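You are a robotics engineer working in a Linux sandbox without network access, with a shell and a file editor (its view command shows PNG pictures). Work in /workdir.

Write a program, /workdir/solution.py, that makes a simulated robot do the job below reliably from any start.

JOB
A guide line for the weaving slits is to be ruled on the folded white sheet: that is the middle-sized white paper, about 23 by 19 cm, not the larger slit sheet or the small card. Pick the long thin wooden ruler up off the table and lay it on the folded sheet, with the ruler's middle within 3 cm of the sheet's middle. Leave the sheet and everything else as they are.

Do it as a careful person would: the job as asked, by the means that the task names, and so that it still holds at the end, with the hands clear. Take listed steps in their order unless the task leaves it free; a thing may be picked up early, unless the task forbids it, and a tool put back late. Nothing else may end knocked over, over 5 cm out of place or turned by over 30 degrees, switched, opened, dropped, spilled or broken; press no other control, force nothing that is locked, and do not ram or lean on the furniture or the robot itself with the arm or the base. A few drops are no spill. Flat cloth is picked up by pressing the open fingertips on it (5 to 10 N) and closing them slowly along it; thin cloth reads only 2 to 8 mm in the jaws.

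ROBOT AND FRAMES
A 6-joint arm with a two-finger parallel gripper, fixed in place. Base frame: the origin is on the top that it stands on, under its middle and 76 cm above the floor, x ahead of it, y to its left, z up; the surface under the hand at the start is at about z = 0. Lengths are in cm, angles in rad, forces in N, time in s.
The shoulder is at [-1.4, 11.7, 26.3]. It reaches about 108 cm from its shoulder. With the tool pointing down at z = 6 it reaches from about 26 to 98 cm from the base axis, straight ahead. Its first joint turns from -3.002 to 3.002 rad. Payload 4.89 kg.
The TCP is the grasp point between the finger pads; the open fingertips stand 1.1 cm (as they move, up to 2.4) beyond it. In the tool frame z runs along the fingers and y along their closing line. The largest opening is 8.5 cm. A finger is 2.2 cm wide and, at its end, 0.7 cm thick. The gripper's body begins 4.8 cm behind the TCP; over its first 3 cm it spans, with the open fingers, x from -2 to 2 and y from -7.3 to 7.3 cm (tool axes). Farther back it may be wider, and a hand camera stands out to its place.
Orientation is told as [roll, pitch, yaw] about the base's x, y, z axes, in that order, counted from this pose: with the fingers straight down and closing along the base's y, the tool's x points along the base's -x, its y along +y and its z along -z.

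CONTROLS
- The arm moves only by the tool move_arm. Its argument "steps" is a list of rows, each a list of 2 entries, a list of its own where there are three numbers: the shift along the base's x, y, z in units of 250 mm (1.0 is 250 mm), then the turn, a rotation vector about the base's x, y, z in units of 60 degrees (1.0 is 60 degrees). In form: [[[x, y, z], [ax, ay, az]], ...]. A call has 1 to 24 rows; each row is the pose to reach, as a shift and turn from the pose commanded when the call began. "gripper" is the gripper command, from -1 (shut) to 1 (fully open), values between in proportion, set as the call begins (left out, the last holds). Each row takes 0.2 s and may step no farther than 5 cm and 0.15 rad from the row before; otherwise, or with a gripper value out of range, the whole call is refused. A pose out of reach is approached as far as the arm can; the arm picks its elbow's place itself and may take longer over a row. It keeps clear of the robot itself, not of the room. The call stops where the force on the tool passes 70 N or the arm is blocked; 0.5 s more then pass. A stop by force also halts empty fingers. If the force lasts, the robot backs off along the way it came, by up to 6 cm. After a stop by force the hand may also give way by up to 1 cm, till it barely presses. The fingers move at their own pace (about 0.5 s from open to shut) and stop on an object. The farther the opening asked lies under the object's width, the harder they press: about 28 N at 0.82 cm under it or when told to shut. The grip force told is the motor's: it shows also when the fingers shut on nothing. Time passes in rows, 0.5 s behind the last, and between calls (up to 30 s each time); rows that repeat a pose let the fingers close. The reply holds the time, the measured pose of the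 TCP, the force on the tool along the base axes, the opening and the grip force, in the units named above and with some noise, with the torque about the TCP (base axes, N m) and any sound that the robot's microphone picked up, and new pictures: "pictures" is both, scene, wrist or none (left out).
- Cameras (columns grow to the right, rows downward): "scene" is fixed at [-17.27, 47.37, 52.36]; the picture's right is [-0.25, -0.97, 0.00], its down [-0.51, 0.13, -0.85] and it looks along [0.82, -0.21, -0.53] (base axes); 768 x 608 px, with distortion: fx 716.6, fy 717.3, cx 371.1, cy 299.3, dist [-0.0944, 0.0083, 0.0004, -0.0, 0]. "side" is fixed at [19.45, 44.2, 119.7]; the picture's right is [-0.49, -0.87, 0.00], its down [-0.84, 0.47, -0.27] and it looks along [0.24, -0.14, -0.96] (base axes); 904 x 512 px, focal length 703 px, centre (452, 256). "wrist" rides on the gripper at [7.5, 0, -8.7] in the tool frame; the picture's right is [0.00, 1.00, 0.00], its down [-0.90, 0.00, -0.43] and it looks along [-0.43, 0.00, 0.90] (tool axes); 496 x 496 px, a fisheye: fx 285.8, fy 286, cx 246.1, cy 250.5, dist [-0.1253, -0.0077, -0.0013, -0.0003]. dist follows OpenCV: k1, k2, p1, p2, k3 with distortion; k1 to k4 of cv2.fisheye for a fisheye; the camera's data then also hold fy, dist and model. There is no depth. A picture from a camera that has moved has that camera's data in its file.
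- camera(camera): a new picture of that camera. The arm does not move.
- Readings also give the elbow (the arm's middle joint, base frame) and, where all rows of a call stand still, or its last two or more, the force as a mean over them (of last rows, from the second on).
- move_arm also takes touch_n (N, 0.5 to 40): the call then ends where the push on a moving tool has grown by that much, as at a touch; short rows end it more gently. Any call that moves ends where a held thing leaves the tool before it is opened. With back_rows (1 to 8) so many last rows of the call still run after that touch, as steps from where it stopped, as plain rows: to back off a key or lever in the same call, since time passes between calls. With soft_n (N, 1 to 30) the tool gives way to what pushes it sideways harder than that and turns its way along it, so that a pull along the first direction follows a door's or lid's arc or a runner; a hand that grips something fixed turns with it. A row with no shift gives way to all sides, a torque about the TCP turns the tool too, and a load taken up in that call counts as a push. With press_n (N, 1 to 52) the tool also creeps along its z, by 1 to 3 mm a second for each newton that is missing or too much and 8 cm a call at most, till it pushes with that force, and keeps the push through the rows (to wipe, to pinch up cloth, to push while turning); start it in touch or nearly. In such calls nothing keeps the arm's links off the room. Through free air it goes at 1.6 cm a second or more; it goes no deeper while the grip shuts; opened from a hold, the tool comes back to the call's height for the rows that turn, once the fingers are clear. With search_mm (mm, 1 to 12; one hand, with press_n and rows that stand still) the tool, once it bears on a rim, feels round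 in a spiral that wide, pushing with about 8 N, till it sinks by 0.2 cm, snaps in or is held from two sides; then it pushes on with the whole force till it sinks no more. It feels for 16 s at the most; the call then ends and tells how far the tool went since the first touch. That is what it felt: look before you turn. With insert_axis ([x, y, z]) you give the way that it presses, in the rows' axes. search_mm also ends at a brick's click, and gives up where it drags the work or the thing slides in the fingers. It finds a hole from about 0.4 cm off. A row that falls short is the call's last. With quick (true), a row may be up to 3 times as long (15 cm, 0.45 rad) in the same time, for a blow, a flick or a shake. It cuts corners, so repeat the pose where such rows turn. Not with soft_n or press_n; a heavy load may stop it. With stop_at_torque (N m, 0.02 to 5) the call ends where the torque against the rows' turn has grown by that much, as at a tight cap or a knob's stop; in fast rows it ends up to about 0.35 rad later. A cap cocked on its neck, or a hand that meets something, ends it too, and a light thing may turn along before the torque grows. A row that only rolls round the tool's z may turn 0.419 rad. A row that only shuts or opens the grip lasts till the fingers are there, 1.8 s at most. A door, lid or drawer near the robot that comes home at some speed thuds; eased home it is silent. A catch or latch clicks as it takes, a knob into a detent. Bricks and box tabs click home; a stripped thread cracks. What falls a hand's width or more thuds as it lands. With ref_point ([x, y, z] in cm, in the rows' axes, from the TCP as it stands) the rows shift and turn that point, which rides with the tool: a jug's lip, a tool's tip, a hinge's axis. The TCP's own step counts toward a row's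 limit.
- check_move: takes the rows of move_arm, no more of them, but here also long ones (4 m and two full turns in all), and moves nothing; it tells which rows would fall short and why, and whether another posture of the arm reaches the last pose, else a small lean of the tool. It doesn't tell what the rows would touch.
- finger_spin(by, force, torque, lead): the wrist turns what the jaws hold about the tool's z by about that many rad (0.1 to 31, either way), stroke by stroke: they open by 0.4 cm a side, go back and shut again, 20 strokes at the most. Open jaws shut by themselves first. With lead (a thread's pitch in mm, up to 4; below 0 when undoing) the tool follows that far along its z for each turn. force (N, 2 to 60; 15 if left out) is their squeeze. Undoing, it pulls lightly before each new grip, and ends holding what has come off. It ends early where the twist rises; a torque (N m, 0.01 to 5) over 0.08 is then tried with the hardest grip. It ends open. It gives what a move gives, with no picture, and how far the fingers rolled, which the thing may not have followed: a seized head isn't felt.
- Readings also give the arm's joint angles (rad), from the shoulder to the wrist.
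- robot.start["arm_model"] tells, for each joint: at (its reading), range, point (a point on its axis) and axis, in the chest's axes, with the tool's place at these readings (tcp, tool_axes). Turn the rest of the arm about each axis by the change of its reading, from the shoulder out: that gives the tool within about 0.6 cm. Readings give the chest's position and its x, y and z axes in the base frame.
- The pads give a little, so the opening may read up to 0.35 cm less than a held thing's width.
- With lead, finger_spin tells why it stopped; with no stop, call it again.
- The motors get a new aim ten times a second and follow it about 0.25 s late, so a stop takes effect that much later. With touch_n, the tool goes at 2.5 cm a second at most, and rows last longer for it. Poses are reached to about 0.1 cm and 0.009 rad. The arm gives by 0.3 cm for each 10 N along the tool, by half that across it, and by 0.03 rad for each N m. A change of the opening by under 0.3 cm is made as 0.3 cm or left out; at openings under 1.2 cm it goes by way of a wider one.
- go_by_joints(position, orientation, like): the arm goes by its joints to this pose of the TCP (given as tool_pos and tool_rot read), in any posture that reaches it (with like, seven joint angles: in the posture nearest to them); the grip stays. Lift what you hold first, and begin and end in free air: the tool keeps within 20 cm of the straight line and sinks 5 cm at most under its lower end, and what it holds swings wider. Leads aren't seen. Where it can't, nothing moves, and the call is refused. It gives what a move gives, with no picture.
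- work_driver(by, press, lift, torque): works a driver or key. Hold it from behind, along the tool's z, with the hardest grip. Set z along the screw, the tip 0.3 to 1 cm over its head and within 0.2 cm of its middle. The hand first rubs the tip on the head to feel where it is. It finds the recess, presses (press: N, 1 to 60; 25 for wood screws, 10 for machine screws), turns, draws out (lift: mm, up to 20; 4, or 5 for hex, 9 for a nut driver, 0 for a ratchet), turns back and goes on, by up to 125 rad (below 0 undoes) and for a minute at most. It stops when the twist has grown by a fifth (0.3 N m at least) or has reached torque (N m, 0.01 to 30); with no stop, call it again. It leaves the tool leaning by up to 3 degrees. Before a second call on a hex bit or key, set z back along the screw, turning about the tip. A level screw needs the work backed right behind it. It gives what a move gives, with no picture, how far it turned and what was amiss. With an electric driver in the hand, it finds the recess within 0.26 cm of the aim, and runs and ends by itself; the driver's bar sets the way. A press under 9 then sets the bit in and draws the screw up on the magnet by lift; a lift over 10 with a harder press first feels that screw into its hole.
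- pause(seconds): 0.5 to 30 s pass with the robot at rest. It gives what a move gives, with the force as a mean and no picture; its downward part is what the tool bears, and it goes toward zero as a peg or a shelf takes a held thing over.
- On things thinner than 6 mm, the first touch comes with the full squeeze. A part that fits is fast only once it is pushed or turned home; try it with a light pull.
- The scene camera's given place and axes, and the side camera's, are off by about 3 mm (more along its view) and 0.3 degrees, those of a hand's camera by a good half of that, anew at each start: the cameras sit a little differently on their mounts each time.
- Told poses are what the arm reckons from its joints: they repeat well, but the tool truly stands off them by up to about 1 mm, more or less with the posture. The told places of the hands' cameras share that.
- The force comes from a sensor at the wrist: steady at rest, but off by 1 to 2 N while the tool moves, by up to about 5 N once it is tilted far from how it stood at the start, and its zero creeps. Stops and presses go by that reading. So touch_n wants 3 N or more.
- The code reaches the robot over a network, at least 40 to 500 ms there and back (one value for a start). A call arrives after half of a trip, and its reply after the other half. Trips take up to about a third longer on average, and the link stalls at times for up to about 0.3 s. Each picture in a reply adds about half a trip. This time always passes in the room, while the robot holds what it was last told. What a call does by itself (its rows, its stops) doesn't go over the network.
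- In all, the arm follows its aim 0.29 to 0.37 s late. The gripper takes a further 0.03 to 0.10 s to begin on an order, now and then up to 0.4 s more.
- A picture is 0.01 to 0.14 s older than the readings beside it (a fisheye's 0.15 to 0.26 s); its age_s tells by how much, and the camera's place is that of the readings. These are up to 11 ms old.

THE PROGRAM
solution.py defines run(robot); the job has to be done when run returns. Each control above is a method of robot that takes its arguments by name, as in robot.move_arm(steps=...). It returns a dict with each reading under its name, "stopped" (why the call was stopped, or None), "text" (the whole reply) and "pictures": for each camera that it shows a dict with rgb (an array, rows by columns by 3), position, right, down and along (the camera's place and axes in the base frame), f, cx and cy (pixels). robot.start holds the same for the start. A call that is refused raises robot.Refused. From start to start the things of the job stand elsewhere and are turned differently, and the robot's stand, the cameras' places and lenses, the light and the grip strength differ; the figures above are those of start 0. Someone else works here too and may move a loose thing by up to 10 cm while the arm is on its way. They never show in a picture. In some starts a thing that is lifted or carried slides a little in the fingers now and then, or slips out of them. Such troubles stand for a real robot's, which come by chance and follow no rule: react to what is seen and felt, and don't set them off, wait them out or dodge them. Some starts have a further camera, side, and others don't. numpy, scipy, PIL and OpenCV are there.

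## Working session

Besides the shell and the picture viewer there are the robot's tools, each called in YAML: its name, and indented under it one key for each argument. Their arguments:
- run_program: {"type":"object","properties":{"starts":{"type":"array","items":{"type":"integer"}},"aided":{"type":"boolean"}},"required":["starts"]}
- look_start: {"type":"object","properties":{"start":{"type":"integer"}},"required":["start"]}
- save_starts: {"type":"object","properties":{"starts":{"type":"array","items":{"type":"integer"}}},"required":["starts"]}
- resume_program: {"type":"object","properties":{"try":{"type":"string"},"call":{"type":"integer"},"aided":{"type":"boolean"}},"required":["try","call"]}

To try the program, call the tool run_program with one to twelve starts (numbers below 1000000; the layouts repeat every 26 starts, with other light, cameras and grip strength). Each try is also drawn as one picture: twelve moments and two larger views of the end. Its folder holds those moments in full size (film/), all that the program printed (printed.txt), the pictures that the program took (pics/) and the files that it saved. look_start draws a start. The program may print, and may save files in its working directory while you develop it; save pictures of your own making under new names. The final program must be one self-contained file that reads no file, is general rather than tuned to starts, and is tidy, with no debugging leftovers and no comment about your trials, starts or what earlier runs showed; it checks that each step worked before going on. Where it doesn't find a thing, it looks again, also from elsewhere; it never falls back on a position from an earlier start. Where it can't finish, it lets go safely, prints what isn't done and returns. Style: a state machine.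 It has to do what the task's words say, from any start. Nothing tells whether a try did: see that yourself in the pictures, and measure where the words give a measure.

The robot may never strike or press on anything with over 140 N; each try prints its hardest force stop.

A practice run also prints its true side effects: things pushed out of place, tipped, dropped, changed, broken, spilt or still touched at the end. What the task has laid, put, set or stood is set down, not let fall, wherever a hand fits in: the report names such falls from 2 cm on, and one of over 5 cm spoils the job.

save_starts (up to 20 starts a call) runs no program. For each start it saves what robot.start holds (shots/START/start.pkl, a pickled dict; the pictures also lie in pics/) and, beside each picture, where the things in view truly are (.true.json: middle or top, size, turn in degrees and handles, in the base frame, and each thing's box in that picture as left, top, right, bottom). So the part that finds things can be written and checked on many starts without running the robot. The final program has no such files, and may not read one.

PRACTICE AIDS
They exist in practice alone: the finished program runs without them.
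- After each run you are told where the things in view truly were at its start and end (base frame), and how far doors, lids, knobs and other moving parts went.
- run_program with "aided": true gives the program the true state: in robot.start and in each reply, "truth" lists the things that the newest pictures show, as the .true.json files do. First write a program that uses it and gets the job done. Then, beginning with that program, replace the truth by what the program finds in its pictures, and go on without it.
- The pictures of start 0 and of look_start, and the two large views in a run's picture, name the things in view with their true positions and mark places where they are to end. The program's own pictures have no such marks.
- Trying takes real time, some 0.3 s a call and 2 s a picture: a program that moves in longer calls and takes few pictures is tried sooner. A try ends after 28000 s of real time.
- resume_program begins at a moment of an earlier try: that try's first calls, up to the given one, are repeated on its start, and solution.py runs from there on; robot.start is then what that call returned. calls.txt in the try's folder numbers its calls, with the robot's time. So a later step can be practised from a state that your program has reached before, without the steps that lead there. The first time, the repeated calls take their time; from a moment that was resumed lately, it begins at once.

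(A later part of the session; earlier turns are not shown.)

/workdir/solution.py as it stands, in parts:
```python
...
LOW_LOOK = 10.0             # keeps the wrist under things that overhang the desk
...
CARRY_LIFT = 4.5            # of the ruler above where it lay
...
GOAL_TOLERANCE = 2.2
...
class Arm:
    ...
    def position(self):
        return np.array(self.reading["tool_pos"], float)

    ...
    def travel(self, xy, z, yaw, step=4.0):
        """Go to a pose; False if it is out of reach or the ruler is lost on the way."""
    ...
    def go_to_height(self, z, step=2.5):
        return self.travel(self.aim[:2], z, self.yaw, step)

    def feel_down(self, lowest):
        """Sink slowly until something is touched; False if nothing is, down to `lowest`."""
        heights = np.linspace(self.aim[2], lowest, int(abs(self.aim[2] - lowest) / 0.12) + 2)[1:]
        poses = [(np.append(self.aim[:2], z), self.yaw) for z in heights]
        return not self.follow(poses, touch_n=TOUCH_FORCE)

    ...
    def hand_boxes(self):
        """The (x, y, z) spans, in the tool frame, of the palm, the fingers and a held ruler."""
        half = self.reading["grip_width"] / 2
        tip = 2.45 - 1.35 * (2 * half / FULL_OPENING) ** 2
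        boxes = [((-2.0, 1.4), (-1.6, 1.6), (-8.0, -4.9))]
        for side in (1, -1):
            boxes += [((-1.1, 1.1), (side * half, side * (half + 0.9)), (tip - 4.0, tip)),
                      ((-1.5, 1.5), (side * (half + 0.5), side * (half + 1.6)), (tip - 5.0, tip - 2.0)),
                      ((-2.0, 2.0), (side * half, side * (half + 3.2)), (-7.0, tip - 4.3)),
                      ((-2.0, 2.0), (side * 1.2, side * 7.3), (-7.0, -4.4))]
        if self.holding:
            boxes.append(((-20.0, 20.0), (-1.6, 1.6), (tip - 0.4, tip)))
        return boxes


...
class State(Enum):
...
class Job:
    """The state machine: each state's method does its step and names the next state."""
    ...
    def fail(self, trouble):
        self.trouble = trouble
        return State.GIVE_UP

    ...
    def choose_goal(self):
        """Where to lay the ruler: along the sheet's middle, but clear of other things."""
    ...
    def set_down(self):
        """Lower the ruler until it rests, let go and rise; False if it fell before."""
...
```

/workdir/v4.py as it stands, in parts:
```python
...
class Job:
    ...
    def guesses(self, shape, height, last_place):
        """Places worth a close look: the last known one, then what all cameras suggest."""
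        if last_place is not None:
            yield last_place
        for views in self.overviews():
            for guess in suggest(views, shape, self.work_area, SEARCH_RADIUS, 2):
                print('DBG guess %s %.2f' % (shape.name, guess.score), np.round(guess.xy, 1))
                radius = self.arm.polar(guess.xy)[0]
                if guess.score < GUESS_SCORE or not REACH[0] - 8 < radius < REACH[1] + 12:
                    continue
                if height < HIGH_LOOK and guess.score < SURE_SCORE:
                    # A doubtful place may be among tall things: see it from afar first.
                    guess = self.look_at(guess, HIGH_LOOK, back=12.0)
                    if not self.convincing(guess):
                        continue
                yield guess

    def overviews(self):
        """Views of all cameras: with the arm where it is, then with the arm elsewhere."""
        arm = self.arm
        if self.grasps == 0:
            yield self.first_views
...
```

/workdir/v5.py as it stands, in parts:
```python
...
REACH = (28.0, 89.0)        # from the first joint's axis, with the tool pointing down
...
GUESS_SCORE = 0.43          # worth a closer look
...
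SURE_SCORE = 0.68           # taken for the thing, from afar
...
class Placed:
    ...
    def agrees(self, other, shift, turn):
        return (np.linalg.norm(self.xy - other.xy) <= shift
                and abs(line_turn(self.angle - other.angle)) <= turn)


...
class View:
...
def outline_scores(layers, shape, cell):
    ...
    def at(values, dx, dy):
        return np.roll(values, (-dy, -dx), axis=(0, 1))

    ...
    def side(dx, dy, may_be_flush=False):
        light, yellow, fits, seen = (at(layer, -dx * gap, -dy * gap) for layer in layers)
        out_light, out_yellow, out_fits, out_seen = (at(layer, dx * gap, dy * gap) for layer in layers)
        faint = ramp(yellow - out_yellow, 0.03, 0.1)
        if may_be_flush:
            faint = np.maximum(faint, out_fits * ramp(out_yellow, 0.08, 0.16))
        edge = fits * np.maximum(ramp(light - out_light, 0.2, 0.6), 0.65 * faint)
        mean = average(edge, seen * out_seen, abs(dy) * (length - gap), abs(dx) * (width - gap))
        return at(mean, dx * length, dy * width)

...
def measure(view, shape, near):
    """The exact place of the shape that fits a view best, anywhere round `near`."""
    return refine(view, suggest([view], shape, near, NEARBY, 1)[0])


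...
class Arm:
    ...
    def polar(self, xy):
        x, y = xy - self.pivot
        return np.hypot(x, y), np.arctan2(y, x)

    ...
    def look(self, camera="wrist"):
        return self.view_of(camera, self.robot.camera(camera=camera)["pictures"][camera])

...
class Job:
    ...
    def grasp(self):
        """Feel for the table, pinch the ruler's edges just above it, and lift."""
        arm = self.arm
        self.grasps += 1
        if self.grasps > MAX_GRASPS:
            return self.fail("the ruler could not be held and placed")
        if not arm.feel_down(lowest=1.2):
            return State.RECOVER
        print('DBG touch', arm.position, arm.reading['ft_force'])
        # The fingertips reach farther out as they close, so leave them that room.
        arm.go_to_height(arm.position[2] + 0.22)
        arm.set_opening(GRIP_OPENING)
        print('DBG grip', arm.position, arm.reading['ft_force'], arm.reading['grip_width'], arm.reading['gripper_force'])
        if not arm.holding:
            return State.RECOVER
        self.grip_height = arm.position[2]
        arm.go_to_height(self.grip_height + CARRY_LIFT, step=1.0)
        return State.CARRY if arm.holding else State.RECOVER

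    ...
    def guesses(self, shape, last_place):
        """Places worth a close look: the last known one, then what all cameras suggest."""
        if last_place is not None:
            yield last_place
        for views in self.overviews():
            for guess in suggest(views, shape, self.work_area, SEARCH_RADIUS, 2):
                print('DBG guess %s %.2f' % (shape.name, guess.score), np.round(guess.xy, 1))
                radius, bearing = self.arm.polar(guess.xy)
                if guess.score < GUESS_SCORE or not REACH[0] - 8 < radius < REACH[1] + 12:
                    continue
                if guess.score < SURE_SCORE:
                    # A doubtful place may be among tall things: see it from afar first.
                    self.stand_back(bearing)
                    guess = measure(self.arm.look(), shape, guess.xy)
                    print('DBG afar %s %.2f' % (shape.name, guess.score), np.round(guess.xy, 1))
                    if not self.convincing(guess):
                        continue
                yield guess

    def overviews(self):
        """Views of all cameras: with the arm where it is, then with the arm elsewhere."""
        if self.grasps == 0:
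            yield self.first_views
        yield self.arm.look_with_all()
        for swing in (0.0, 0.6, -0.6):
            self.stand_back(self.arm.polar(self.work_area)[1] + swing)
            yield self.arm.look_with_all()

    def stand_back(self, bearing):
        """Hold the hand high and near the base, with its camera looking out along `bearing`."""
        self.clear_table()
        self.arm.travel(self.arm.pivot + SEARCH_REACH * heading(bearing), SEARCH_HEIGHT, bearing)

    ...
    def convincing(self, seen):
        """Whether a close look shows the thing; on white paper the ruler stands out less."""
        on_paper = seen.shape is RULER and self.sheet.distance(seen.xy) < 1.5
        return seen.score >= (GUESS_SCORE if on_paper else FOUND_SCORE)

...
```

run_program:
  starts: [17,24,16,11]
  aided: true

```text
start 17: the program ran to its end; ended at 52 s after 36 calls; force stops 0; side effects: none; picture: runs/013_start17/film.png
truly, at the start (base frame, cm): wooden ruler middle [11.7, 82.5, 0.2], turned -90.0 degrees; folded white sheet middle [26.4, 58.8, 0.2], its own corners [[31.7, 70.1, 0.0], [35.7, 49.8, 0.0], [35.6, 49.6, 0.1], [31.3, 70.2, 0.1]], 52% lying open
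truly, at the end (base frame, cm): wooden ruler middle [11.7, 82.5, 0.2], turned -90.0 degrees; folded white sheet middle [26.4, 58.8, 0.2], its own corners [[31.7, 70.1, 0.0], [35.7, 49.8, 0.0], [35.6, 49.6, 0.1], [31.3, 70.2, 0.1]], 52% lying open; glue stick cap middle [51.0, 29.0, 7.6], turned -90.0 degrees; blue glue stick knob middle [63.0, 27.0, 45.7], turned to -0.0 degrees (shut 0.0, open 540.0); teal glue stick middle [51.0, 29.0, 3.6], turned -90.0 degrees; punch lever middle [58.7, 18.0, 4.7], turned to -0.0 degrees (shut 0.0, open 13.0); blue glue stick middle [63.0, 27.0, 48.6], turned -90.0 degrees; teal glue stick knob middle [51.0, 29.0, 0.7], turned to -0.0 degrees (shut 0.0, open 540.0); hole punch middle [59.2, 18.0, 2.2], turned -90.0 degrees; stapler top middle [58.9, 6.0, 3.9], turned to -0.0 degrees (shut 0.0, open 8.0); ball of yarn middle [67.5, 12.0, 48.9], turned -70.0 degrees; glue stick cap middle [63.0, 27.0, 52.6], turned -90.0 degrees; orange colouring pencil middle [68.1, 33.8, 9.0], turned 165.0 degrees; slit weaving sheet middle [30.0, 22.5, 0.1], its own corners [[15.5, 33.4, 0.0], [14.9, 12.4, 0.0], [44.5, 11.6, 0.0], [45.1, 32.6, 0.0]], 100% lying open; gift tag middle [52.5, 36.5, 0.1], its own corners [[47.6, 38.4, 0.0], [48.5, 33.0, 0.0], [55.6, 34.3, 0.0], [54.7, 39.7, 0.0]], 100% lying open; stapler middle [59.0, 6.0, 1.8], turned -90.0 degrees
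truly, parts that move: teal glue stick knob turns from 0 (shut) to 540 (open) degrees: -0 at the start, -0 to -0 on the way, -0 at the end; orange clamp grip turns from 0 (shut) to 32 (open) degrees: -0 at the start, -0 to -0 on the way, -0 at the end; middle table drawer slides from 0 (shut) to 320 (open) mm: 0 at the start, 0 to 0 on the way, 0 at the end; pencil button slides from 0 (shut) to 2 (open) mm: -0 at the start, -0 to -0 on the way, -0 at the end; blue glue stick knob turns from 0 (shut) to 540 (open) degrees: -0 at the start, -0 to -0 on the way, -0 at the end; punch lever turns from 0 (shut) to 13 (open) degrees: -0 at the start, -0 to -0 on the way, -0 at the end; stapler top turns from 0 (shut) to 8 (open) degrees: -0 at the start, -0 to -0 on the way, -0 at the end
DBG guess folded sheet 0.75 [26.1 59.7]
DBG afar folded sheet 0.90 [26.3 58.3]
DBG look folded sheet z22 0.93 [26.3 58.4] 100.5
DBG guess ruler 0.94 [11.1 83.2]
DBG afar ruler 0.63 [11.8 82.1]
DBG guess ruler 0.45 [24.6 68.2]
DBG afar ruler 0.28 [16.7 67.8]
DBG guess ruler 0.94 [11.1 83.2]
DBG afar ruler 0.63 [11.8 82.1]
DBG guess ruler 0.46 [48.6 60.7]
DBG afar ruler 0.29 [48.2 60.2]
DBG guess ruler 0.94 [11.1 83.2]
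DBG afar ruler 0.63 [11.8 82.1]
DBG guess ruler 0.46 [54.1 78.2]
DBG afar ruler 0.34 [53.8 86.4]
DBG guess ruler 0.94 [11.1 83.2]
DBG afar ruler 0.63 [11.7 82.1]
DBG guess ruler 0.46 [41.6 90.7]
DBG afar ruler 0.49 [51.3 79.4]
DBG guess ruler 0.94 [11.1 83.2]
DBG afar ruler 0.63 [11.8 82.1]
DBG guess ruler 0.46 [91.6 41.7]
DBG afar ruler 0.42 [89.9 49.9]
Not done: the ruler is not known to lie on the sheet's middle; the ruler was not found.

start 24: the program ran to its end; ended at 64 s after 35 calls; force stops 0; side effects: none; picture: runs/013_start24/film.png
truly, at the start (base frame, cm): wooden ruler middle [-0.4, 49.3, 0.2], turned -90.0 degrees; folded white sheet middle [26.4, 38.8, 0.2], its own corners [[31.7, 50.1, 0.0], [35.7, 29.8, 0.0], [35.6, 29.6, 0.1], [31.3, 50.2, 0.1]], 52% lying open; middle table drawer middle [7.0, 40.0, -10.0], slid to 0.0 (shut 0.0, open 32.0)
truly, at the end (base frame, cm): wooden ruler middle [-0.4, 49.3, 0.2], turned -90.0 degrees; folded white sheet middle [26.4, 38.8, 0.2], its own corners [[31.7, 50.1, 0.0], [35.7, 29.8, 0.0], [35.6, 29.6, 0.1], [31.3, 50.2, 0.1]], 52% lying open; pencil button middle [37.0, 24.0, 0.6], slid to -0.0 (shut 0.0, open 0.2); red mechanical pencil middle [30.4, 21.3, 0.4], turned 114.0 degrees; bone folder middle [49.9, 32.3, 0.3], turned -78.0 degrees; eraser middle [47.5, 47.0, 0.6], turned -110.0 degrees; artificial rose posy middle [40.6, 59.0, 2.1], turned -90.0 degrees; red felt pen middle [55.8, 36.7, 0.6], turned -91.0 degrees; pen cap middle [56.2, 31.4, 0.6], turned -92.0 degrees; orange clamp grip middle [54.7, 24.4, 0.9], turned to -0.0 degrees (shut 0.0, open 32.0); orange paper clamp middle [55.1, 23.9, 0.6], turned -140.0 degrees; blue felt pen middle [58.8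, 36.1, 0.6], turned -96.0 degrees; pen cap middle [58.7, 30.8, 0.6], turned -97.0 degrees; glue stick cap middle [51.0, 9.0, 7.6], turned -90.0 degrees; gift tag middle [52.5, 16.5, 0.1], its own corners [[47.6, 18.4, 0.0], [48.5, 13.0, 0.0], [55.6, 14.3, 0.0], [54.7, 19.7, 0.0]], 100% lying open; teal glue stick middle [51.0, 9.0, 3.6], turned -90.0 degrees
truly, parts that move: middle table drawer slides from 0 (shut) to 320 (open) mm: 0 at the start, 0 to 0 on the way, 0 at the end; pencil button slides from 0 (shut) to 2 (open) mm: -0 at the start, -0 to -0 on the way, -0 at the end; lamp head turns from 0 (shut) to 45 (open) degrees: 0 at the start, 0 to 0 on the way, 0 at the end; orange clamp grip turns from 0 (shut) to 32 (open) degrees: -0 at the start, -0 to -0 on the way, -0 at the end
DBG guess folded sheet 0.87 [26.1 37.8]
DBG afar folded sheet 0.94 [26.3 38.3]
DBG look folded sheet z22 0.93 [26.3 38.4] 100.5
DBG guess ruler 0.94 [-0.4 48.8]
DBG afar ruler 0.94 [-0.4 49.2]
DBG guess ruler 0.45 [21.1 32.3]
DBG afar ruler 0.23 [19.5 41.9]
DBG guess ruler 0.94 [-0.4 48.8]
DBG afar ruler 0.94 [-0.3 49.1]
DBG guess ruler 0.49 [56.6 68.8]
DBG afar ruler 0.45 [55.3 78.7]
DBG guess ruler 0.94 [-0.4 49.3]
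DBG afar ruler 0.94 [-0.3 49.1]
DBG guess ruler 0.47 [40.6 85.3]
DBG afar ruler 0.56 [44.  85.5]
DBG guess ruler 0.94 [-0.4 49.3]
DBG afar ruler 0.94 [-0.3 49.1]
DBG guess ruler 0.39 [-46.9  72.8]
DBG guess ruler 0.94 [-0.4 48.8]
DBG afar ruler 0.94 [-0.3 49.1]
DBG guess ruler 0.48 [56.6 68.8]
DBG afar ruler 0.47 [55.6 77.7]
Not done: the ruler is not known to lie on the sheet's middle; the ruler was not found.

start 16: the program ran to its end; ended at 49 s after 26 calls; force stops 0; side effects: none; picture: runs/013_start16/film.png
truly, at the start (base frame, cm): wooden ruler middle [11.5, 57.7, 0.2], turned -90.0 degrees; folded white sheet middle [26.4, 58.8, 0.2], its own corners [[31.7, 70.1, 0.0], [35.7, 49.8, 0.0], [35.6, 49.6, 0.1], [31.3, 70.2, 0.1]], 52% lying open; glue stick cap middle [51.0, 29.0, 7.6], turned -90.0 degrees; teal glue stick middle [51.0, 29.0, 3.6], turned -90.0 degrees; punch lever middle [58.7, 18.0, 4.7], turned to -0.0 degrees (shut 0.0, open 13.0); teal glue stick knob middle [51.0, 29.0, 0.7], turned to -0.0 degrees (shut 0.0, open 540.0); orange colouring pencil middle [68.1, 33.8, 9.0], turned 165.0 degrees; hole punch middle [59.2, 18.0, 2.2], turned -90.0 degrees; purple colouring pencil middle [72.1, 30.2, 9.0], turned -70.0 degrees; gift tag middle [52.5, 36.5, 0.1], its own corners [[47.6, 38.4, 0.0], [48.5, 33.0, 0.0], [55.6, 34.3, 0.0], [54.7, 39.7, 0.0]], 100% lying open; green colouring pencil middle [72.9, 35.3, 9.0], turned 50.0 degrees; stapler top middle [58.9, 6.0, 3.9], turned to -0.0 degrees (shut 0.0, open 8.0); pen pot middle [71.0, 33.0, 4.9], turned -90.0 degrees; orange clamp grip middle [54.7, 44.4, 0.9], turned to -0.0 degrees (shut 0.0, open 32.0); orange paper clamp middle [55.1, 43.9, 0.6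], turned -140.0 degrees; slit weaving sheet middle [30.0, 22.5, 0.1], its own corners [[15.5, 33.4, 0.0], [14.9, 12.4, 0.0], [44.5, 11.6, 0.0], [45.1, 32.6, 0.0]], 100% lying open
truly, at the end (base frame, cm): wooden ruler middle [11.5, 57.7, 0.2], turned -90.0 degrees; folded white sheet middle [26.4, 58.8, 0.2], its own corners [[31.7, 70.1, 0.0], [35.7, 49.8, 0.0], [35.6, 49.6, 0.1], [31.3, 70.2, 0.1]], 52% lying open; red mechanical pencil middle [30.4, 41.3, 0.4], turned 114.0 degrees; pencil button middle [37.0, 44.0, 0.6], slid to -0.0 (shut 0.0, open 0.2); slit weaving sheet middle [30.0, 22.5, 0.1], its own corners [[15.5, 33.4, 0.0], [14.9, 12.4, 0.0], [44.5, 11.6, 0.0], [45.1, 32.6, 0.0]], 100% lying open; middle table drawer middle [7.0, 60.0, -10.0], slid to 0.0 (shut 0.0, open 32.0)
truly, parts that move: punch lever turns from 0 (shut) to 13 (open) degrees: -0 at the start, -0 to -0 on the way, -0 at the end; teal glue stick knob turns from 0 (shut) to 540 (open) degrees: -0 at the start, -0 to -0 on the way, -0 at the end; stapler top turns from 0 (shut) to 8 (open) degrees: -0 at the start, -0 to -0 on the way, -0 at the end; orange clamp grip turns from 0 (shut) to 32 (open) degrees: -0 at the start, -0 to -0 on the way, -0 at the end; pencil button slides from 0 (shut) to 2 (open) mm: -0 at the start, -0 to -0 on the way, -0 at the end; middle table drawer slides from 0 (shut) to 320 (open) mm: 0 at the start, 0 to 0 on the way, 0 at the end
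DBG guess folded sheet 0.82 [26.8 58.4]
DBG afar folded sheet 0.91 [26.4 58.5]
DBG look folded sheet z22 0.93 [26.4 58.6] 100.5
DBG guess ruler 0.94 [11.8 57.9]
DBG afar ruler 0.94 [11.5 57.6]
DBG guess ruler 0.42 [57.3 93.4]
DBG guess ruler 0.94 [11.8 57.9]
DBG afar ruler 0.94 [11.5 57.6]
DBG guess ruler 0.49 [57.3 91.9]
DBG guess ruler 0.94 [11.8 57.4]
DBG afar ruler 0.94 [11.5 57.7]
DBG guess ruler 0.45 [57.3 91.9]
DBG guess ruler 0.94 [11.8 57.9]
DBG afar ruler 0.94 [11.5 57.7]
DBG guess ruler 0.50 [57.3 91.9]
DBG guess ruler 0.94 [11.8 57.4]
DBG afar ruler 0.94 [11.5 57.7]
DBG guess ruler 0.44 [57.3 90.4]
Not done: the ruler is not known to lie on the sheet's middle; the ruler was not found.

start 11: the program ran to its end; ended at 45 s after 33 calls; force stops 0; side effects: none; picture: runs/013_start11/film.png
truly, at the start (base frame, cm): wooden ruler middle [46.7, -36.8, 0.2], turned 135.0 degrees; folded white sheet middle [30.0, -67.3, 0.2], its own corners [[34.3, -79.1, 0.0], [17.0, -67.5, 0.0], [17.0, -67.3, 0.1], [34.6, -78.8, 0.1]], 52% lying open; red mechanical pencil middle [14.8, -57.8, 0.4], turned -21.0 degrees; slit weaving sheet middle [1.8, -44.2, 0.1], its own corners [[19.7, -41.6, 0.0], [5.3, -26.4, 0.0], [-16.2, -46.8, 0.0], [-1.8, -62.0, 0.0]], 100% lying open; pencil button middle [12.1, -64.3, 0.6], slid to -0.0 (shut 0.0, open 0.2); middle table drawer middle [44.5, -54.5, -10.0], slid to 0.0 (shut 0.0, open 32.0)
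truly, at the end (base frame, cm): wooden ruler middle [46.7, -36.8, 0.2], turned 135.0 degrees; folded white sheet middle [30.0, -67.3, 0.2], its own corners [[34.3, -79.1, 0.0], [17.0, -67.5, 0.0], [17.0, -67.3, 0.1], [34.6, -78.8, 0.1]], 52% lying open; slit weaving sheet middle [1.8, -44.2, 0.1], its own corners [[19.7, -41.6, 0.0], [5.3, -26.4, 0.0], [-16.2, -46.8, 0.0], [-1.8, -62.0, 0.0]], 100% lying open; red mechanical pencil middle [14.8, -57.8, 0.4], turned -21.0 degrees; pencil button middle [12.1, -64.3, 0.6], slid to -0.0 (shut 0.0, open 0.2); glue stick cap middle [-8.5, -63.6, 7.6], turned 135.0 degrees; teal glue stick middle [-8.5, -63.6, 3.6], turned 135.0 degrees; teal glue stick knob middle [-8.5, -63.6, 0.7], turned to -0.0 degrees (shut 0.0, open 540.0); gift tag middle [-4.2, -70.0, 0.1], its own corners [[0.6, -67.9, 0.0], [-3.9, -64.7, 0.0], [-8.0, -70.6, 0.0], [-3.5, -73.8, 0.0]], 100% lying open; red paper strip middle [-11.5, -22.2, 0.0], its own corners [[-2.5, -29.5, 0.1], [-18.7, -13.1, 0.3], [-20.5, -14.9, 0.3], [-4.3, -31.3, 0.1]], 100% lying open; red paper strip middle [-17.0, -27.7, 0.0], its own corners [[-7.7, -34.6, 0.1], [-24.5, -18.9, 0.3], [-26.2, -20.8, 0.3], [-9.4, -36.4, 0.1]], 100% lying open; blue paper strip middle [-14.8, -24.3, 0.0], its own corners [[-6.0, -31.8, 0.1], [-21.8, -15.1, 0.3], [-23.6, -16.8, 0.3], [-7.9, -33.6, 0.1]], 100% lying open; blue paper strip middle [-9.5, -18.6, 0.0], its own corners [[-0.6, -26.0, 0.1], [-16.6, -9.5, 0.3], [-18.4, -11.3, 0.3], [-2.4, -27.8, 0.1]], 100% lying open; punch lever middle [-21.7, -61.3, 4.7], turned to -0.0 degrees (shut 0.0, open 13.0); orange clamp grip middle [-0.2, -77.1, 0.9], turned to -0.0 degrees (shut 0.0, open 32.0); orange paper clamp middle [-0.8, -77.1, 0.6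], turned 85.0 degrees
truly, parts that move: pencil button slides from 0 (shut) to 2 (open) mm: -0 at the start, -0 to -0 on the way, -0 at the end; middle table drawer slides from 0 (shut) to 320 (open) mm: 0 at the start, 0 to 0 on the way, 0 at the end; orange clamp grip turns from 0 (shut) to 32 (open) degrees: -0 at the start, -0 to -0 on the way, -0 at the end; teal glue stick knob turns from 0 (shut) to 540 (open) degrees: -0 at the start, -0 to -0 on the way, -0 at the end; punch lever turns from 0 (shut) to 13 (open) degrees: -0 at the start, -0 to -0 on the way, -0 at the end
DBG guess folded sheet 0.67 [ 29.4 -67.4]
DBG afar folded sheet 0.66 [ 29.7 -67.1]
DBG look folded sheet z22 0.77 [ 29.7 -67.1] 146.5
DBG guess ruler 0.83 [ 46.4 -36.9]
DBG afar ruler 0.93 [ 46.8 -37. ]
DBG guess ruler 0.45 [ 72.9 -36.9]
DBG afar ruler 0.36 [ 69.4 -51.3]
DBG guess ruler 0.81 [ 46.4 -36.9]
DBG afar ruler 0.94 [ 46.7 -37. ]
DBG guess ruler 0.40 [ 72.9 -36.9]
DBG guess ruler 0.83 [ 46.4 -36.9]
DBG afar ruler 0.93 [ 46.8 -37. ]
DBG guess ruler 0.46 [ 72.9 -36.9]
DBG afar ruler 0.33 [ 67.6 -50.4]
DBG guess ruler 0.81 [ 46.4 -36.9]
DBG afar ruler 0.93 [ 46.7 -37. ]
DBG guess ruler 0.40 [ 72.9 -36.9]
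DBG guess ruler 0.84 [ 46.4 -36.9]
DBG afar ruler 0.94 [ 46.7 -37. ]
DBG guess ruler 0.47 [ 15.4 -84.9]
DBG afar ruler 0.38 [  7.7 -88. ]
Not done: the ruler is not known to lie on the sheet's middle; the ruler was not found.
```

```bash
cd /workdir && cp v5.py solution.py && python3 - <<'EOF'
s=open('solution.py').read()
old=s[s.index("                radius, bearing = self.arm.polar(guess.xy)\n                if guess.score < GUESS_SCORE"):s.index("    def overviews(self):")]
new='''                radius = self.arm.polar(guess.xy)[0]
                if guess.score < GUESS_SCORE or not REACH[0] - 8 < radius < REACH[1] + 12:
                    continue
                if guess.score >= SURE_SCORE or self.confirmed_from_afar(guess):
                    yield guess

    def confirmed_from_afar(self, guess):
        """Check a doubtful place without going there, since it may be among tall things."""
        self.stand_back(self.arm.polar(guess.xy)[1])
        seen = measure(self.arm.look(), guess.shape, guess.xy)
        print('DBG afar %s %.2f' % (seen.shape.name, seen.score), np.round(seen.xy, 1))
        return self.convincing(seen) and seen.agrees(guess, 2.5, 0.15)

'''
s=s.replace(old,new)
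s=s.replace('''        out_light, out_yellow, out_fits, out_seen = (at(layer, dx * gap, dy * gap) for layer in layers)
''','''        out_light, out_yellow, out_fits, out_seen = (at(layer, dx * gap, dy * gap)
                                                     for layer in layers)
''')
open('debug.py','w').write(s)
open('solution.py','w').write(''.join(l for l in s.splitlines(True) if "print('DBG" not in l))
EOF
grep -c DBG solution.py; awk 'length>100{print FILENAME": "FNR": "length}' solution.py; python3 -m pyflakes solution.py 2>&1 | head; sed -n 1,60p solution.py; sed -n '/^class Job/,$p' solution.py
```

```text
0
solution.py: 403: 104
solution.py: 440: 102
python3.13: No module named pyflakes
"""Lay the wooden ruler on the middle of the folded white sheet.

Both things are flat rectangles of known size. They are found by matching their
outlines in pictures that are redrawn as seen from straight above: all cameras
suggest places, and the wrist camera confirms and measures them from close by.
The ruler is pinched by its long edges, carried low and set down by touch.

Lengths are in cm, angles in rad and forces in N, all in the base frame.
"""

from dataclasses import dataclass
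from enum import Enum, auto
from itertools import product
from typing import Callable

import cv2
import numpy as np
from scipy.spatial.transform import Rotation

# Arm and hand
MAX_ROWS = 24
ROW_SHIFT_UNIT = 25.0
ROW_TURN_UNIT = np.pi / 3
ROW_TURN = 0.12
TOOL_DOWN = np.diag([-1.0, 1.0, -1.0])
FULL_OPENING = 8.5
REACH = (28.0, 89.0)        # from the first joint's axis, with the tool pointing down
SEARCH_REACH = 45.0         # keeps a raised hand away from lamps and shelves
WRIST_TURN_LIMIT = 2.4      # of the hand's heading against the arm's
TOUCH_FORCE = 4.0

# Heights of the TCP
SEARCH_HEIGHT = 28.0
HIGH_LOOK = 22.0
LOW_LOOK = 10.0             # keeps the wrist under things that overhang the desk
APPROACH_HEIGHT = 4.0
CARRY_LIFT = 4.5            # of the ruler above where it lay

# Openings of the jaws
APPROACH_OPENING = 4.5
GRIP_OPENING = 2.0
RELEASE_OPENING = 3.7
HELD_OPENING = (2.5, 3.4)

# Judging what is seen
GUESS_SCORE = 0.43          # worth a closer look
FOUND_SCORE = 0.58          # taken for the thing, in a close look
SURE_SCORE = 0.68           # taken for the thing, from afar
NEARBY = 14.0               # how far a thing is looked for round its last place
SEARCH_RADIUS = 65.0
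GOAL_TOLERANCE = 2.2
WANTED_CLEARANCE = 2.0
MAX_GRASPS = 12
MAX_STEPS = 80


def ramp(value, zero, one):
    """0 at `zero`, 1 at `one`, straight in between and level beyond."""
    return np.clip((value - zero) / (one - zero), 0.0, 1.0)

class Job:
    """The state machine: each state's method does its step and names the next state."""

    def __init__(self, robot):
        self.robot = robot
        self.arm = Arm(robot)
        pictures = robot.start["pictures"]
        self.first_views = [self.arm.view_of(*item) for item in pictures.items()]
        eye, gaze = (np.asarray(pictures["scene"][key]) for key in ("position", "along"))
        self.work_area = self.arm.within_reach((eye - gaze * eye[2] / gaze[2])[:2])
        self.sheet = self.ruler = None      # where they were last seen
        self.doubted = None                 # a place of the ruler that the closest look denied
        self.view = None                    # the newest close look
        self.clutter = np.empty((0, 2))     # points of other things round the sheet
        self.grip_offset = 0.0              # of the ruler's middle from the TCP, along the hand's yaw
        self.grip_height = None
        self.grasps = 0
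        self.trouble = "it took too many steps"

    def run(self):
        steps = {State.FIND_SHEET: self.find_sheet, State.FIND_RULER: self.find_ruler,
                 State.APPROACH: self.approach, State.GRASP: self.grasp,
                 State.CARRY: self.carry, State.LAY: self.lay,
                 State.RECOVER: self.recover, State.CHECK: self.check}
        state = State.FIND_SHEET
        for _ in range(MAX_STEPS):
            try:
                state = steps[state]()
            except (Obstructed, self.robot.Refused) as error:
                state = self.fail(f"the arm could not move on ({error})")
            if state in (State.DONE, State.GIVE_UP):
                break
        if state is not State.DONE:
            self.give_up()

    def fail(self, trouble):
        self.trouble = trouble
        return State.GIVE_UP

    # States

    def find_sheet(self):
        if not self.locate_sheet():
            return self.fail("the folded sheet was not found")
        return State.FIND_RULER

    def find_ruler(self):
        self.ruler = self.locate(RULER, LOW_LOOK, self.ruler)
        if self.ruler is None:
            return self.fail("the ruler was not found")
        return State.APPROACH

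    def approach(self):
        """Bring the jaws just above the ruler and see that it still lies between them."""
        arm, ruler = self.arm, self.ruler
        self.clutter = self.clutter[ruler.distance(self.clutter) > 1.5]
        grip = self.choose_grip()
        if grip is None:
            return self.fail("the ruler is out of reach")
        yaw = arm.nearest_yaw_along(ruler.angle, grip)
        arm.set_opening(APPROACH_OPENING)
        if not (arm.travel(grip, LOW_LOOK, yaw) and arm.go_to_height(APPROACH_HEIGHT)):
            return self.fail("the ruler is out of reach")
        # A place that was doubted and then seen again from higher up is beyond doubt.
        seen_twice = self.doubted is not None and self.doubted.agrees(ruler, 0.4, 0.03)
        if not (self.ruler_between_jaws() or seen_twice):
            print("The ruler may have been moved: looking again.")
            self.doubted = ruler
            return State.FIND_RULER
        self.doubted = None
        self.grip_offset = (ruler.xy - grip) @ heading(yaw)
        return State.GRASP

    def grasp(self):
        """Feel for the table, pinch the ruler's edges just above it, and lift."""
        arm = self.arm
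        self.grasps += 1
        if self.grasps > MAX_GRASPS:
            return self.fail("the ruler could not be held and placed")
        if not arm.feel_down(lowest=1.2):
            return State.RECOVER
        # The fingertips reach farther out as they close, so leave them that room.
        arm.go_to_height(arm.position[2] + 0.22)
        arm.set_opening(GRIP_OPENING)
        if not arm.holding:
            return State.RECOVER
        self.grip_height = arm.position[2]
        arm.go_to_height(self.grip_height + CARRY_LIFT, step=1.0)
        return State.CARRY if arm.holding else State.RECOVER

    def carry(self):
        """Take the ruler over the sheet, and follow the sheet if it has been moved."""
        arm = self.arm
        goal = self.choose_goal()
        yaw = arm.nearest_yaw_along(goal.angle, goal.xy)
        arrived = arm.travel(goal.xy - self.grip_offset * heading(yaw), arm.aim[2], yaw, step=2.5)
        if not arm.holding:
            return State.RECOVER
        if not arrived:
            return self.fail("the sheet is out of reach")
        seen = measure(arm.look(), SHEET, self.sheet.xy)
        if seen.score >= GUESS_SCORE and seen.agrees(self.sheet, 1.0, 0.1):
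            return State.LAY
        seen = suggest(arm.look_with_all(), SHEET, self.sheet.xy, NEARBY, 1)[0]
        if seen.score < GUESS_SCORE or seen.agrees(self.sheet, 1.0, 0.1):
            return State.LAY
        print("The sheet is not where it was: following it.")
        self.sheet = seen
        return State.CARRY

    def lay(self):
        return State.CHECK if self.set_down() else State.RECOVER

    def recover(self):
        """Start over after the jaws have missed or lost the ruler."""
        print("The ruler is not in the jaws: looking for it again.")
        self.ruler = self.ruler_under_hand()
        self.arm.go_to_height(self.arm.aim[2] + 0.2)
        self.arm.set_opening(APPROACH_OPENING)
        return State.FIND_RULER

    def check(self):
        """Measure from above, with the hand clear, where the ruler lies on the sheet."""
        laid = self.ruler_under_hand()
        if not self.locate_sheet():
            return self.fail("the folded sheet was not found again")
        self.ruler = measure(self.view, RULER, laid.xy)
        if not self.convincing(self.ruler):
            self.ruler = self.locate(RULER, LOW_LOOK, laid)
            if self.ruler is None:
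                return self.fail("the ruler was not found again")
        miss = np.linalg.norm(self.ruler.xy - self.sheet.xy)
        if miss > GOAL_TOLERANCE:
            print(f"The ruler's middle is {miss:.1f} cm from the sheet's: laying it anew.")
            return State.FIND_RULER
        print(f"Done: the ruler lies on the folded sheet, {miss:.1f} cm from its middle.")
        return State.DONE

    def give_up(self):
        try:
            if self.arm.holding:
                self.set_down()
            self.arm.go_to_height(max(self.arm.aim[2], LOW_LOOK))
        except (Obstructed, self.robot.Refused) as error:
            print(f"The hand could not be drawn back ({error}).")
        print(f"Not done: the ruler is not known to lie on the sheet's middle; {self.trouble}.")

    # Finding

    def locate_sheet(self):
        """Find the sheet and note what else lies round it."""
        self.sheet = self.locate(SHEET, HIGH_LOOK, self.sheet)
        if self.sheet is None:
            return False
        points = self.view.covered_points(self.sheet.xy, 30.0)
        self.clutter = points[self.sheet.distance(points) > 1.2]
        return True

    def locate(self, shape, height, last_place):
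        """A thing's place as measured from `height` straight above it, or None."""
        for guess in self.guesses(shape, last_place):
            for _ in range(4):
                seen = self.look_at(guess, height)
                if seen.agrees(guess, 2.0, 0.15):
                    if self.convincing(seen):
                        return seen
                    break
                if seen.score < GUESS_SCORE:
                    break
                guess = seen
        return None

    def guesses(self, shape, last_place):
        """Places worth a close look: the last known one, then what all cameras suggest."""
        if last_place is not None:
            yield last_place
        for views in self.overviews():
            for guess in suggest(views, shape, self.work_area, SEARCH_RADIUS, 2):
                radius = self.arm.polar(guess.xy)[0]
                if guess.score < GUESS_SCORE or not REACH[0] - 8 < radius < REACH[1] + 12:
                    continue
                if guess.score >= SURE_SCORE or self.confirmed_from_afar(guess):
                    yield guess

    def confirmed_from_afar(self, guess):
        """Check a doubtful place without going there, since it may be among tall things."""
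        self.stand_back(self.arm.polar(guess.xy)[1])
        seen = measure(self.arm.look(), guess.shape, guess.xy)
        return self.convincing(seen) and seen.agrees(guess, 2.5, 0.15)

    def overviews(self):
        """Views of all cameras: with the arm where it is, then with the arm elsewhere."""
        if self.grasps == 0:
            yield self.first_views
        yield self.arm.look_with_all()
        for swing in (0.0, 0.6, -0.6):
            self.stand_back(self.arm.polar(self.work_area)[1] + swing)
            yield self.arm.look_with_all()

    def stand_back(self, bearing):
        """Hold the hand high and near the base, with its camera looking out along `bearing`."""
        self.clear_table()
        self.arm.travel(self.arm.pivot + SEARCH_REACH * heading(bearing), SEARCH_HEIGHT, bearing)

    def look_at(self, guess, height):
        """Look down on a place and measure what is most like the thing there."""
        arm = self.arm
        self.clear_table()
        above = arm.within_reach(guess.xy)
        arm.travel(above, height, arm.yaw_along(guess.angle, above))
        self.view = arm.look()
        seen = measure(self.view, guess.shape, guess.xy)
        return seen

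    def clear_table(self):
        """Rise straight up from the table and spread the fingers out of the camera's way."""
        arm = self.arm
        if arm.aim[2] < LOW_LOOK - 0.5:
            arm.go_to_height(LOW_LOOK)
        if arm.reading["grip_width"] < FULL_OPENING - 0.5:
            arm.set_opening(FULL_OPENING)

    def convincing(self, seen):
        """Whether a close look shows the thing; on white paper the ruler stands out less."""
        on_paper = seen.shape is RULER and self.sheet.distance(seen.xy) < 1.5
        return seen.score >= (GUESS_SCORE if on_paper else FOUND_SCORE)

    def ruler_between_jaws(self):
        """Whether the ruler, seen from just above, still lies where it was measured."""
        view, ruler = self.arm.look(), self.ruler
        here, anywhere = refine(view, ruler), measure(view, RULER, ruler.xy)
        lined_up = abs(ruler.local(here.xy)[1]) < 0.4 and here.agrees(ruler, 2.0, 0.05)
        return lined_up and here.score >= max(0.3, 0.88 * anywhere.score)

    def ruler_under_hand(self):
        arm = self.arm
        return Placed(RULER, arm.aim[:2] + self.grip_offset * heading(arm.yaw), arm.yaw)

    # Planning

    def choose_grip(self):
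        """The reachable point nearest the ruler's middle with free table for both fingers."""
        ruler = self.ruler
        along, across = ruler.local(self.view.covered_points(ruler.xy, RULER.length / 2))
        beside = along[np.abs(np.abs(across) - 2.7) < 0.7]
        choices = []
        for offset in np.arange(-10.0, 10.1, 0.5):
            point = ruler.xy + offset * heading(ruler.angle)
            if np.allclose(self.arm.within_reach(point), point):
                crowding = np.count_nonzero(np.abs(beside - offset) < 1.6)
                choices.append((abs(offset) + 6.0 * ramp(crowding, 0, 10), point))
        return min(choices, key=lambda choice: choice[0])[1] if choices else None

    def choose_goal(self):
        """Where to lay the ruler: along the sheet's middle, but clear of other things."""
        sheet = self.sheet
        clutter = self.clutter[sheet.distance(self.clutter) > 0.5]
        choices = []
        for turn, shift in product(np.radians(np.arange(-90, 90, 5)), (0.0, 0.4, -0.4, 0.8, -0.8)):
            angle = sheet.angle + turn
            goal = Placed(RULER, sheet.xy + shift * heading(angle), angle)
            clearance = goal.distance(clutter).min(initial=WANTED_CLEARANCE)
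            cost = 2.0 * abs(turn) + 0.4 * abs(shift) + (WANTED_CLEARANCE - clearance) ** 2
            choices.append((cost, goal))
        return min(choices, key=lambda choice: choice[0])[1]

    # Handling

    def set_down(self):
        """Lower the ruler until it rests, let go and rise; False if it fell before."""
        arm = self.arm
        if not arm.go_to_height(self.grip_height + 1.0, step=1.0):
            return False
        arm.feel_down(lowest=self.grip_height - 0.7)
        # Ease off first, or the opening fingers would drag the paper.
        arm.go_to_height(arm.position[2] + 0.2)
        arm.set_opening(RELEASE_OPENING)
        arm.go_to_height(arm.aim[2] + 2.0, step=0.7)
        return True


def run(robot):
    Job(robot).run()
```

```bash
cd /workdir && python3 - <<'EOF'
s=open('debug.py').read()
def rep(a,b):
    global s
    assert s.count(a)==1,(s.count(a),a)
    s=s.replace(a,b)
rep('''GOAL_TOLERANCE = 2.2
WANTED_CLEARANCE = 2.0
''','''GOAL_TOLERANCE = 2.2        # between the middles of ruler and sheet
PLAN_TOLERANCE = 1.4        # between where the ruler lies and where it was to lie
WANTED_CLEARANCE = 2.0      # between the ruler and other things
''')
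rep('''        self.grip_offset = 0.0              # of the ruler's middle from the TCP, along the hand's yaw
        self.grip_height = None
''','''        self.goal = None                    # where the ruler is to lie
        self.grip_offset = 0.0              # of the ruler's middle from the TCP, along the yaw
        self.grip_place = self.grip_yaw = None
''')
rep('''        self.grip_height = arm.position[2]
        arm.go_to_height(self.grip_height + CARRY_LIFT, step=1.0)
''','''        self.grip_place, self.grip_yaw = arm.position, arm.yaw
        arm.go_to_height(self.grip_place[2] + CARRY_LIFT, step=1.0)
''')
rep('''        goal = self.choose_goal()
        yaw = arm.nearest''','''        goal = self.goal = self.choose_goal()
        yaw = arm.nearest''')
rep('''        return State.CHECK if self.set_down() else State.RECOVER
''','''        if self.set_down():
            return State.CHECK
        if self.arm.holding:
            return self.fail("nothing was felt under the ruler")
        return State.RECOVER
''')
rep('''        if miss > GOAL_TOLERANCE:
            print(f"The ruler's middle is {miss:.1f} cm from the sheet's: laying it anew.")
''','''        if miss > GOAL_TOLERANCE or not self.ruler.agrees(self.goal, PLAN_TOLERANCE, 0.15):
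            print(f"The ruler lies askew or off the middle (by {miss:.1f} cm): laying it anew.")
''')
rep('''        try:
            if self.arm.holding:
                self.set_down()
            self.arm.go_to_height(max(self.arm.aim[2], LOW_LOOK))
''','''        """Put a held ruler back where it lay, draw the hand back and tell what is not done."""
        arm = self.arm
        try:
            if arm.holding:
                arm.go_to_height(self.grip_place[2] + CARRY_LIFT, step=1.0)
                arm.travel(self.grip_place[:2], arm.aim[2], self.grip_yaw, step=2.5)
                self.set_down()
            arm.go_to_height(max(arm.aim[2], LOW_LOOK))
''')
rep('''        """Lower the ruler until it rests, let go and rise; False if it fell before."""
        arm = self.arm
        if not arm.go_to_height(self.grip_height + 1.0, step=1.0):
            return False
        arm.feel_down(lowest=self.grip_height - 0.7)
''','''        """Lower the ruler until it rests, let go and rise; False if it fell or finds no rest."""
        arm, level = self.arm, self.grip_place[2]
        if not (arm.go_to_height(level + 1.0, step=1.0) and arm.feel_down(lowest=level - 1.0)):
            return False
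''')
rep('''            boxes += [((-1.1, 1.1), (side * half, side * (half + 0.9)), (tip - 4.0, tip)),
                      ((-1.5, 1.5), (side * (half + 0.5), side * (half + 1.6)), (tip - 5.0, tip - 2.0)),
                      ((-2.0, 2.0), (side * half, side * (half + 3.2)), (-7.0, tip - 4.3)),
''','''            pad = side * half
            boxes += [((-1.1, 1.1), (pad, pad + side * 0.9), (tip - 4.0, tip)),
                      ((-1.5, 1.5), (pad + side * 0.5, pad + side * 1.6), (tip - 5.0, tip - 2.0)),
                      ((-2.0, 2.0), (pad, pad + side * 3.2), (-7.0, tip - 4.3)),
''')
open('debug.py','w').write(s)
t=''.join(l for l in s.splitlines(True) if "print('DBG" not in l)
t=t.replace('''        seen = measure(self.view, guess.shape, guess.xy)
        return seen
''','''        return measure(self.view, guess.shape, guess.xy)
''')
open('final.py','w').write(t)
EOF
grep -n "grip_height\|DBG" final.py; awk 'length>100{print FILENAME": "FNR": "length}' final.py
cp debug.py solution.py; cat >> solution.py <<'EOF'


Job.lay = lambda self: self.fail("test")
EOF
```

```text
(no output)
```

run_program:
  starts: [10]
  aided: true

```text
start 10: the program ran to its end; ended at 73 s after 39 calls; force stops 0; side effects: wooden ruler was let fall 4 cm into its place; picture: runs/014_start10/film.png
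truly, at the start (base frame, cm): wooden ruler middle [7.7, 40.2, 0.2], turned -90.0 degrees; folded white sheet middle [26.4, 58.8, 0.2], its own corners [[31.7, 70.1, 0.0], [35.7, 49.8, 0.0], [35.6, 49.6, 0.1], [31.3, 70.2, 0.1]], 52% lying open; middle table drawer middle [7.0, 60.0, -10.0], slid to 0.0 (shut 0.0, open 32.0)
truly, at the end (base frame, cm): wooden ruler middle [19.4, 54.2, 0.4], turned -82.0 degrees; folded white sheet middle [26.3, 58.8, 0.1], its own corners [[31.6, 70.1, 0.0], [35.6, 49.7, 0.0], [35.5, 49.6, 0.2], [31.3, 70.2, 0.2]], 52% lying open; red mechanical pencil middle [30.4, 41.3, 0.4], turned 114.0 degrees; pencil button middle [37.0, 44.0, 0.6], slid to -0.0 (shut 0.0, open 0.2); artificial rose posy middle [40.6, 79.0, 2.1], turned -90.0 degrees; bone folder middle [49.9, 52.3, 0.3], turned -78.0 degrees; eraser middle [47.5, 67.0, 0.6], turned -110.0 degrees; slit weaving sheet middle [30.0, 22.5, 0.1], its own corners [[15.5, 33.4, 0.0], [14.9, 12.4, 0.0], [44.5, 11.6, 0.0], [45.1, 32.6, 0.0]], 100% lying open; purple paper offcut middle [29.5, 86.2, 0.1], its own corners [[27.1, 86.1, 0.1], [31.3, 84.6, 0.2], [31.9, 86.3, 0.2], [27.7, 87.8, 0.1]], 100% lying open; red felt pen middle [55.8, 56.7, 0.6], turned -91.0 degrees; orange clamp grip middle [54.7, 44.4, 0.9], turned to -0.0 degrees (shut 0.0, open 32.0); pen cap middle [56.2, 51.4, 0.6], turned -92.0 degrees; orange paper clamp middle [55.1, 43.9, 0.6], turned -140.0 degrees; gift tag middle [52.5, 36.5, 0.1], its own corners [[47.6, 38.4, 0.0], [48.5, 33.0, 0.0], [55.6, 34.3, 0.0], [54.7, 39.7, 0.0]], 100% lying open; glue stick cap middle [51.0, 29.0, 7.6], turned -90.0 degrees; blue felt pen middle [58.8, 56.1, 0.6], turned -96.0 degrees
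truly, parts that move: middle table drawer slides from 0 (shut) to 320 (open) mm: 0 at the start, 0 to 0 on the way, 0 at the end; pencil button slides from 0 (shut) to 2 (open) mm: -0 at the start, -0 to -0 on the way, -0 at the end; orange clamp grip turns from 0 (shut) to 32 (open) degrees: -0 at the start, -0 to -0 on the way, -0 at the end; teal glue stick knob turns from 0 (shut) to 540 (open) degrees: -0 at the start, -0 to -0 on the way, -0 at the end
DBG guess folded sheet 0.86 [26.1 58.6]
DBG look folded sheet z22 0.92 [26.3 58.6] 100.5
DBG guess ruler 0.94 [ 7.6 40.1]
DBG look ruler z10 0.94 [ 7.6 40.4] 90.0
DBG approach 0.55 0.57 [-0.62  0.05]
DBG touch [ 7.67 40.44  2.2 ] [0.1, 0.4, 0.5]
DBG grip [ 7.65 40.44  2.36] [-0.7, 0.3, -0.4] 3.01 34.2
The ruler is not in the jaws: looking for it again.
DBG look ruler z10 0.51 [19.4 54.2] 98.0
DBG look ruler z10 0.63 [19.4 54.3] 98.0
DBG approach 0.49 0.49 [-0.64 -0.02]
DBG touch [19.46 54.29  2.29] [-0.8, -0.4, 1.0]
DBG grip [19.46 54.29  2.49] [-0.7, -0.4, -0.2] 3.01 35.0
DBG carry 0.60 [26.1 58.5] [-0.1  0.4] 0
DBG down [19.45 54.29  2.47] [0.0, -0.3, 0.7] 3.01 stopped in row 11: the force on the tool changed b
Not done: the ruler is not known to lie on the sheet's middle; test.
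```

```bash
cd /workdir && sed -i 's/^CARRY_LIFT = 4.5            # of the ruler above where it lay/CARRY_LIFT = 3.5            # of the ruler above where it lay; low, in case it slips/' debug.py final.py && cp final.py solution.py && grep -n "CARRY_LIFT =" solution.py && tail -4 solution.py && python3 -c "import solution"
```

```text
37:CARRY_LIFT = 3.5            # of the ruler above where it lay; low, in case it slips


def run(robot):
    Job(robot).run()
```

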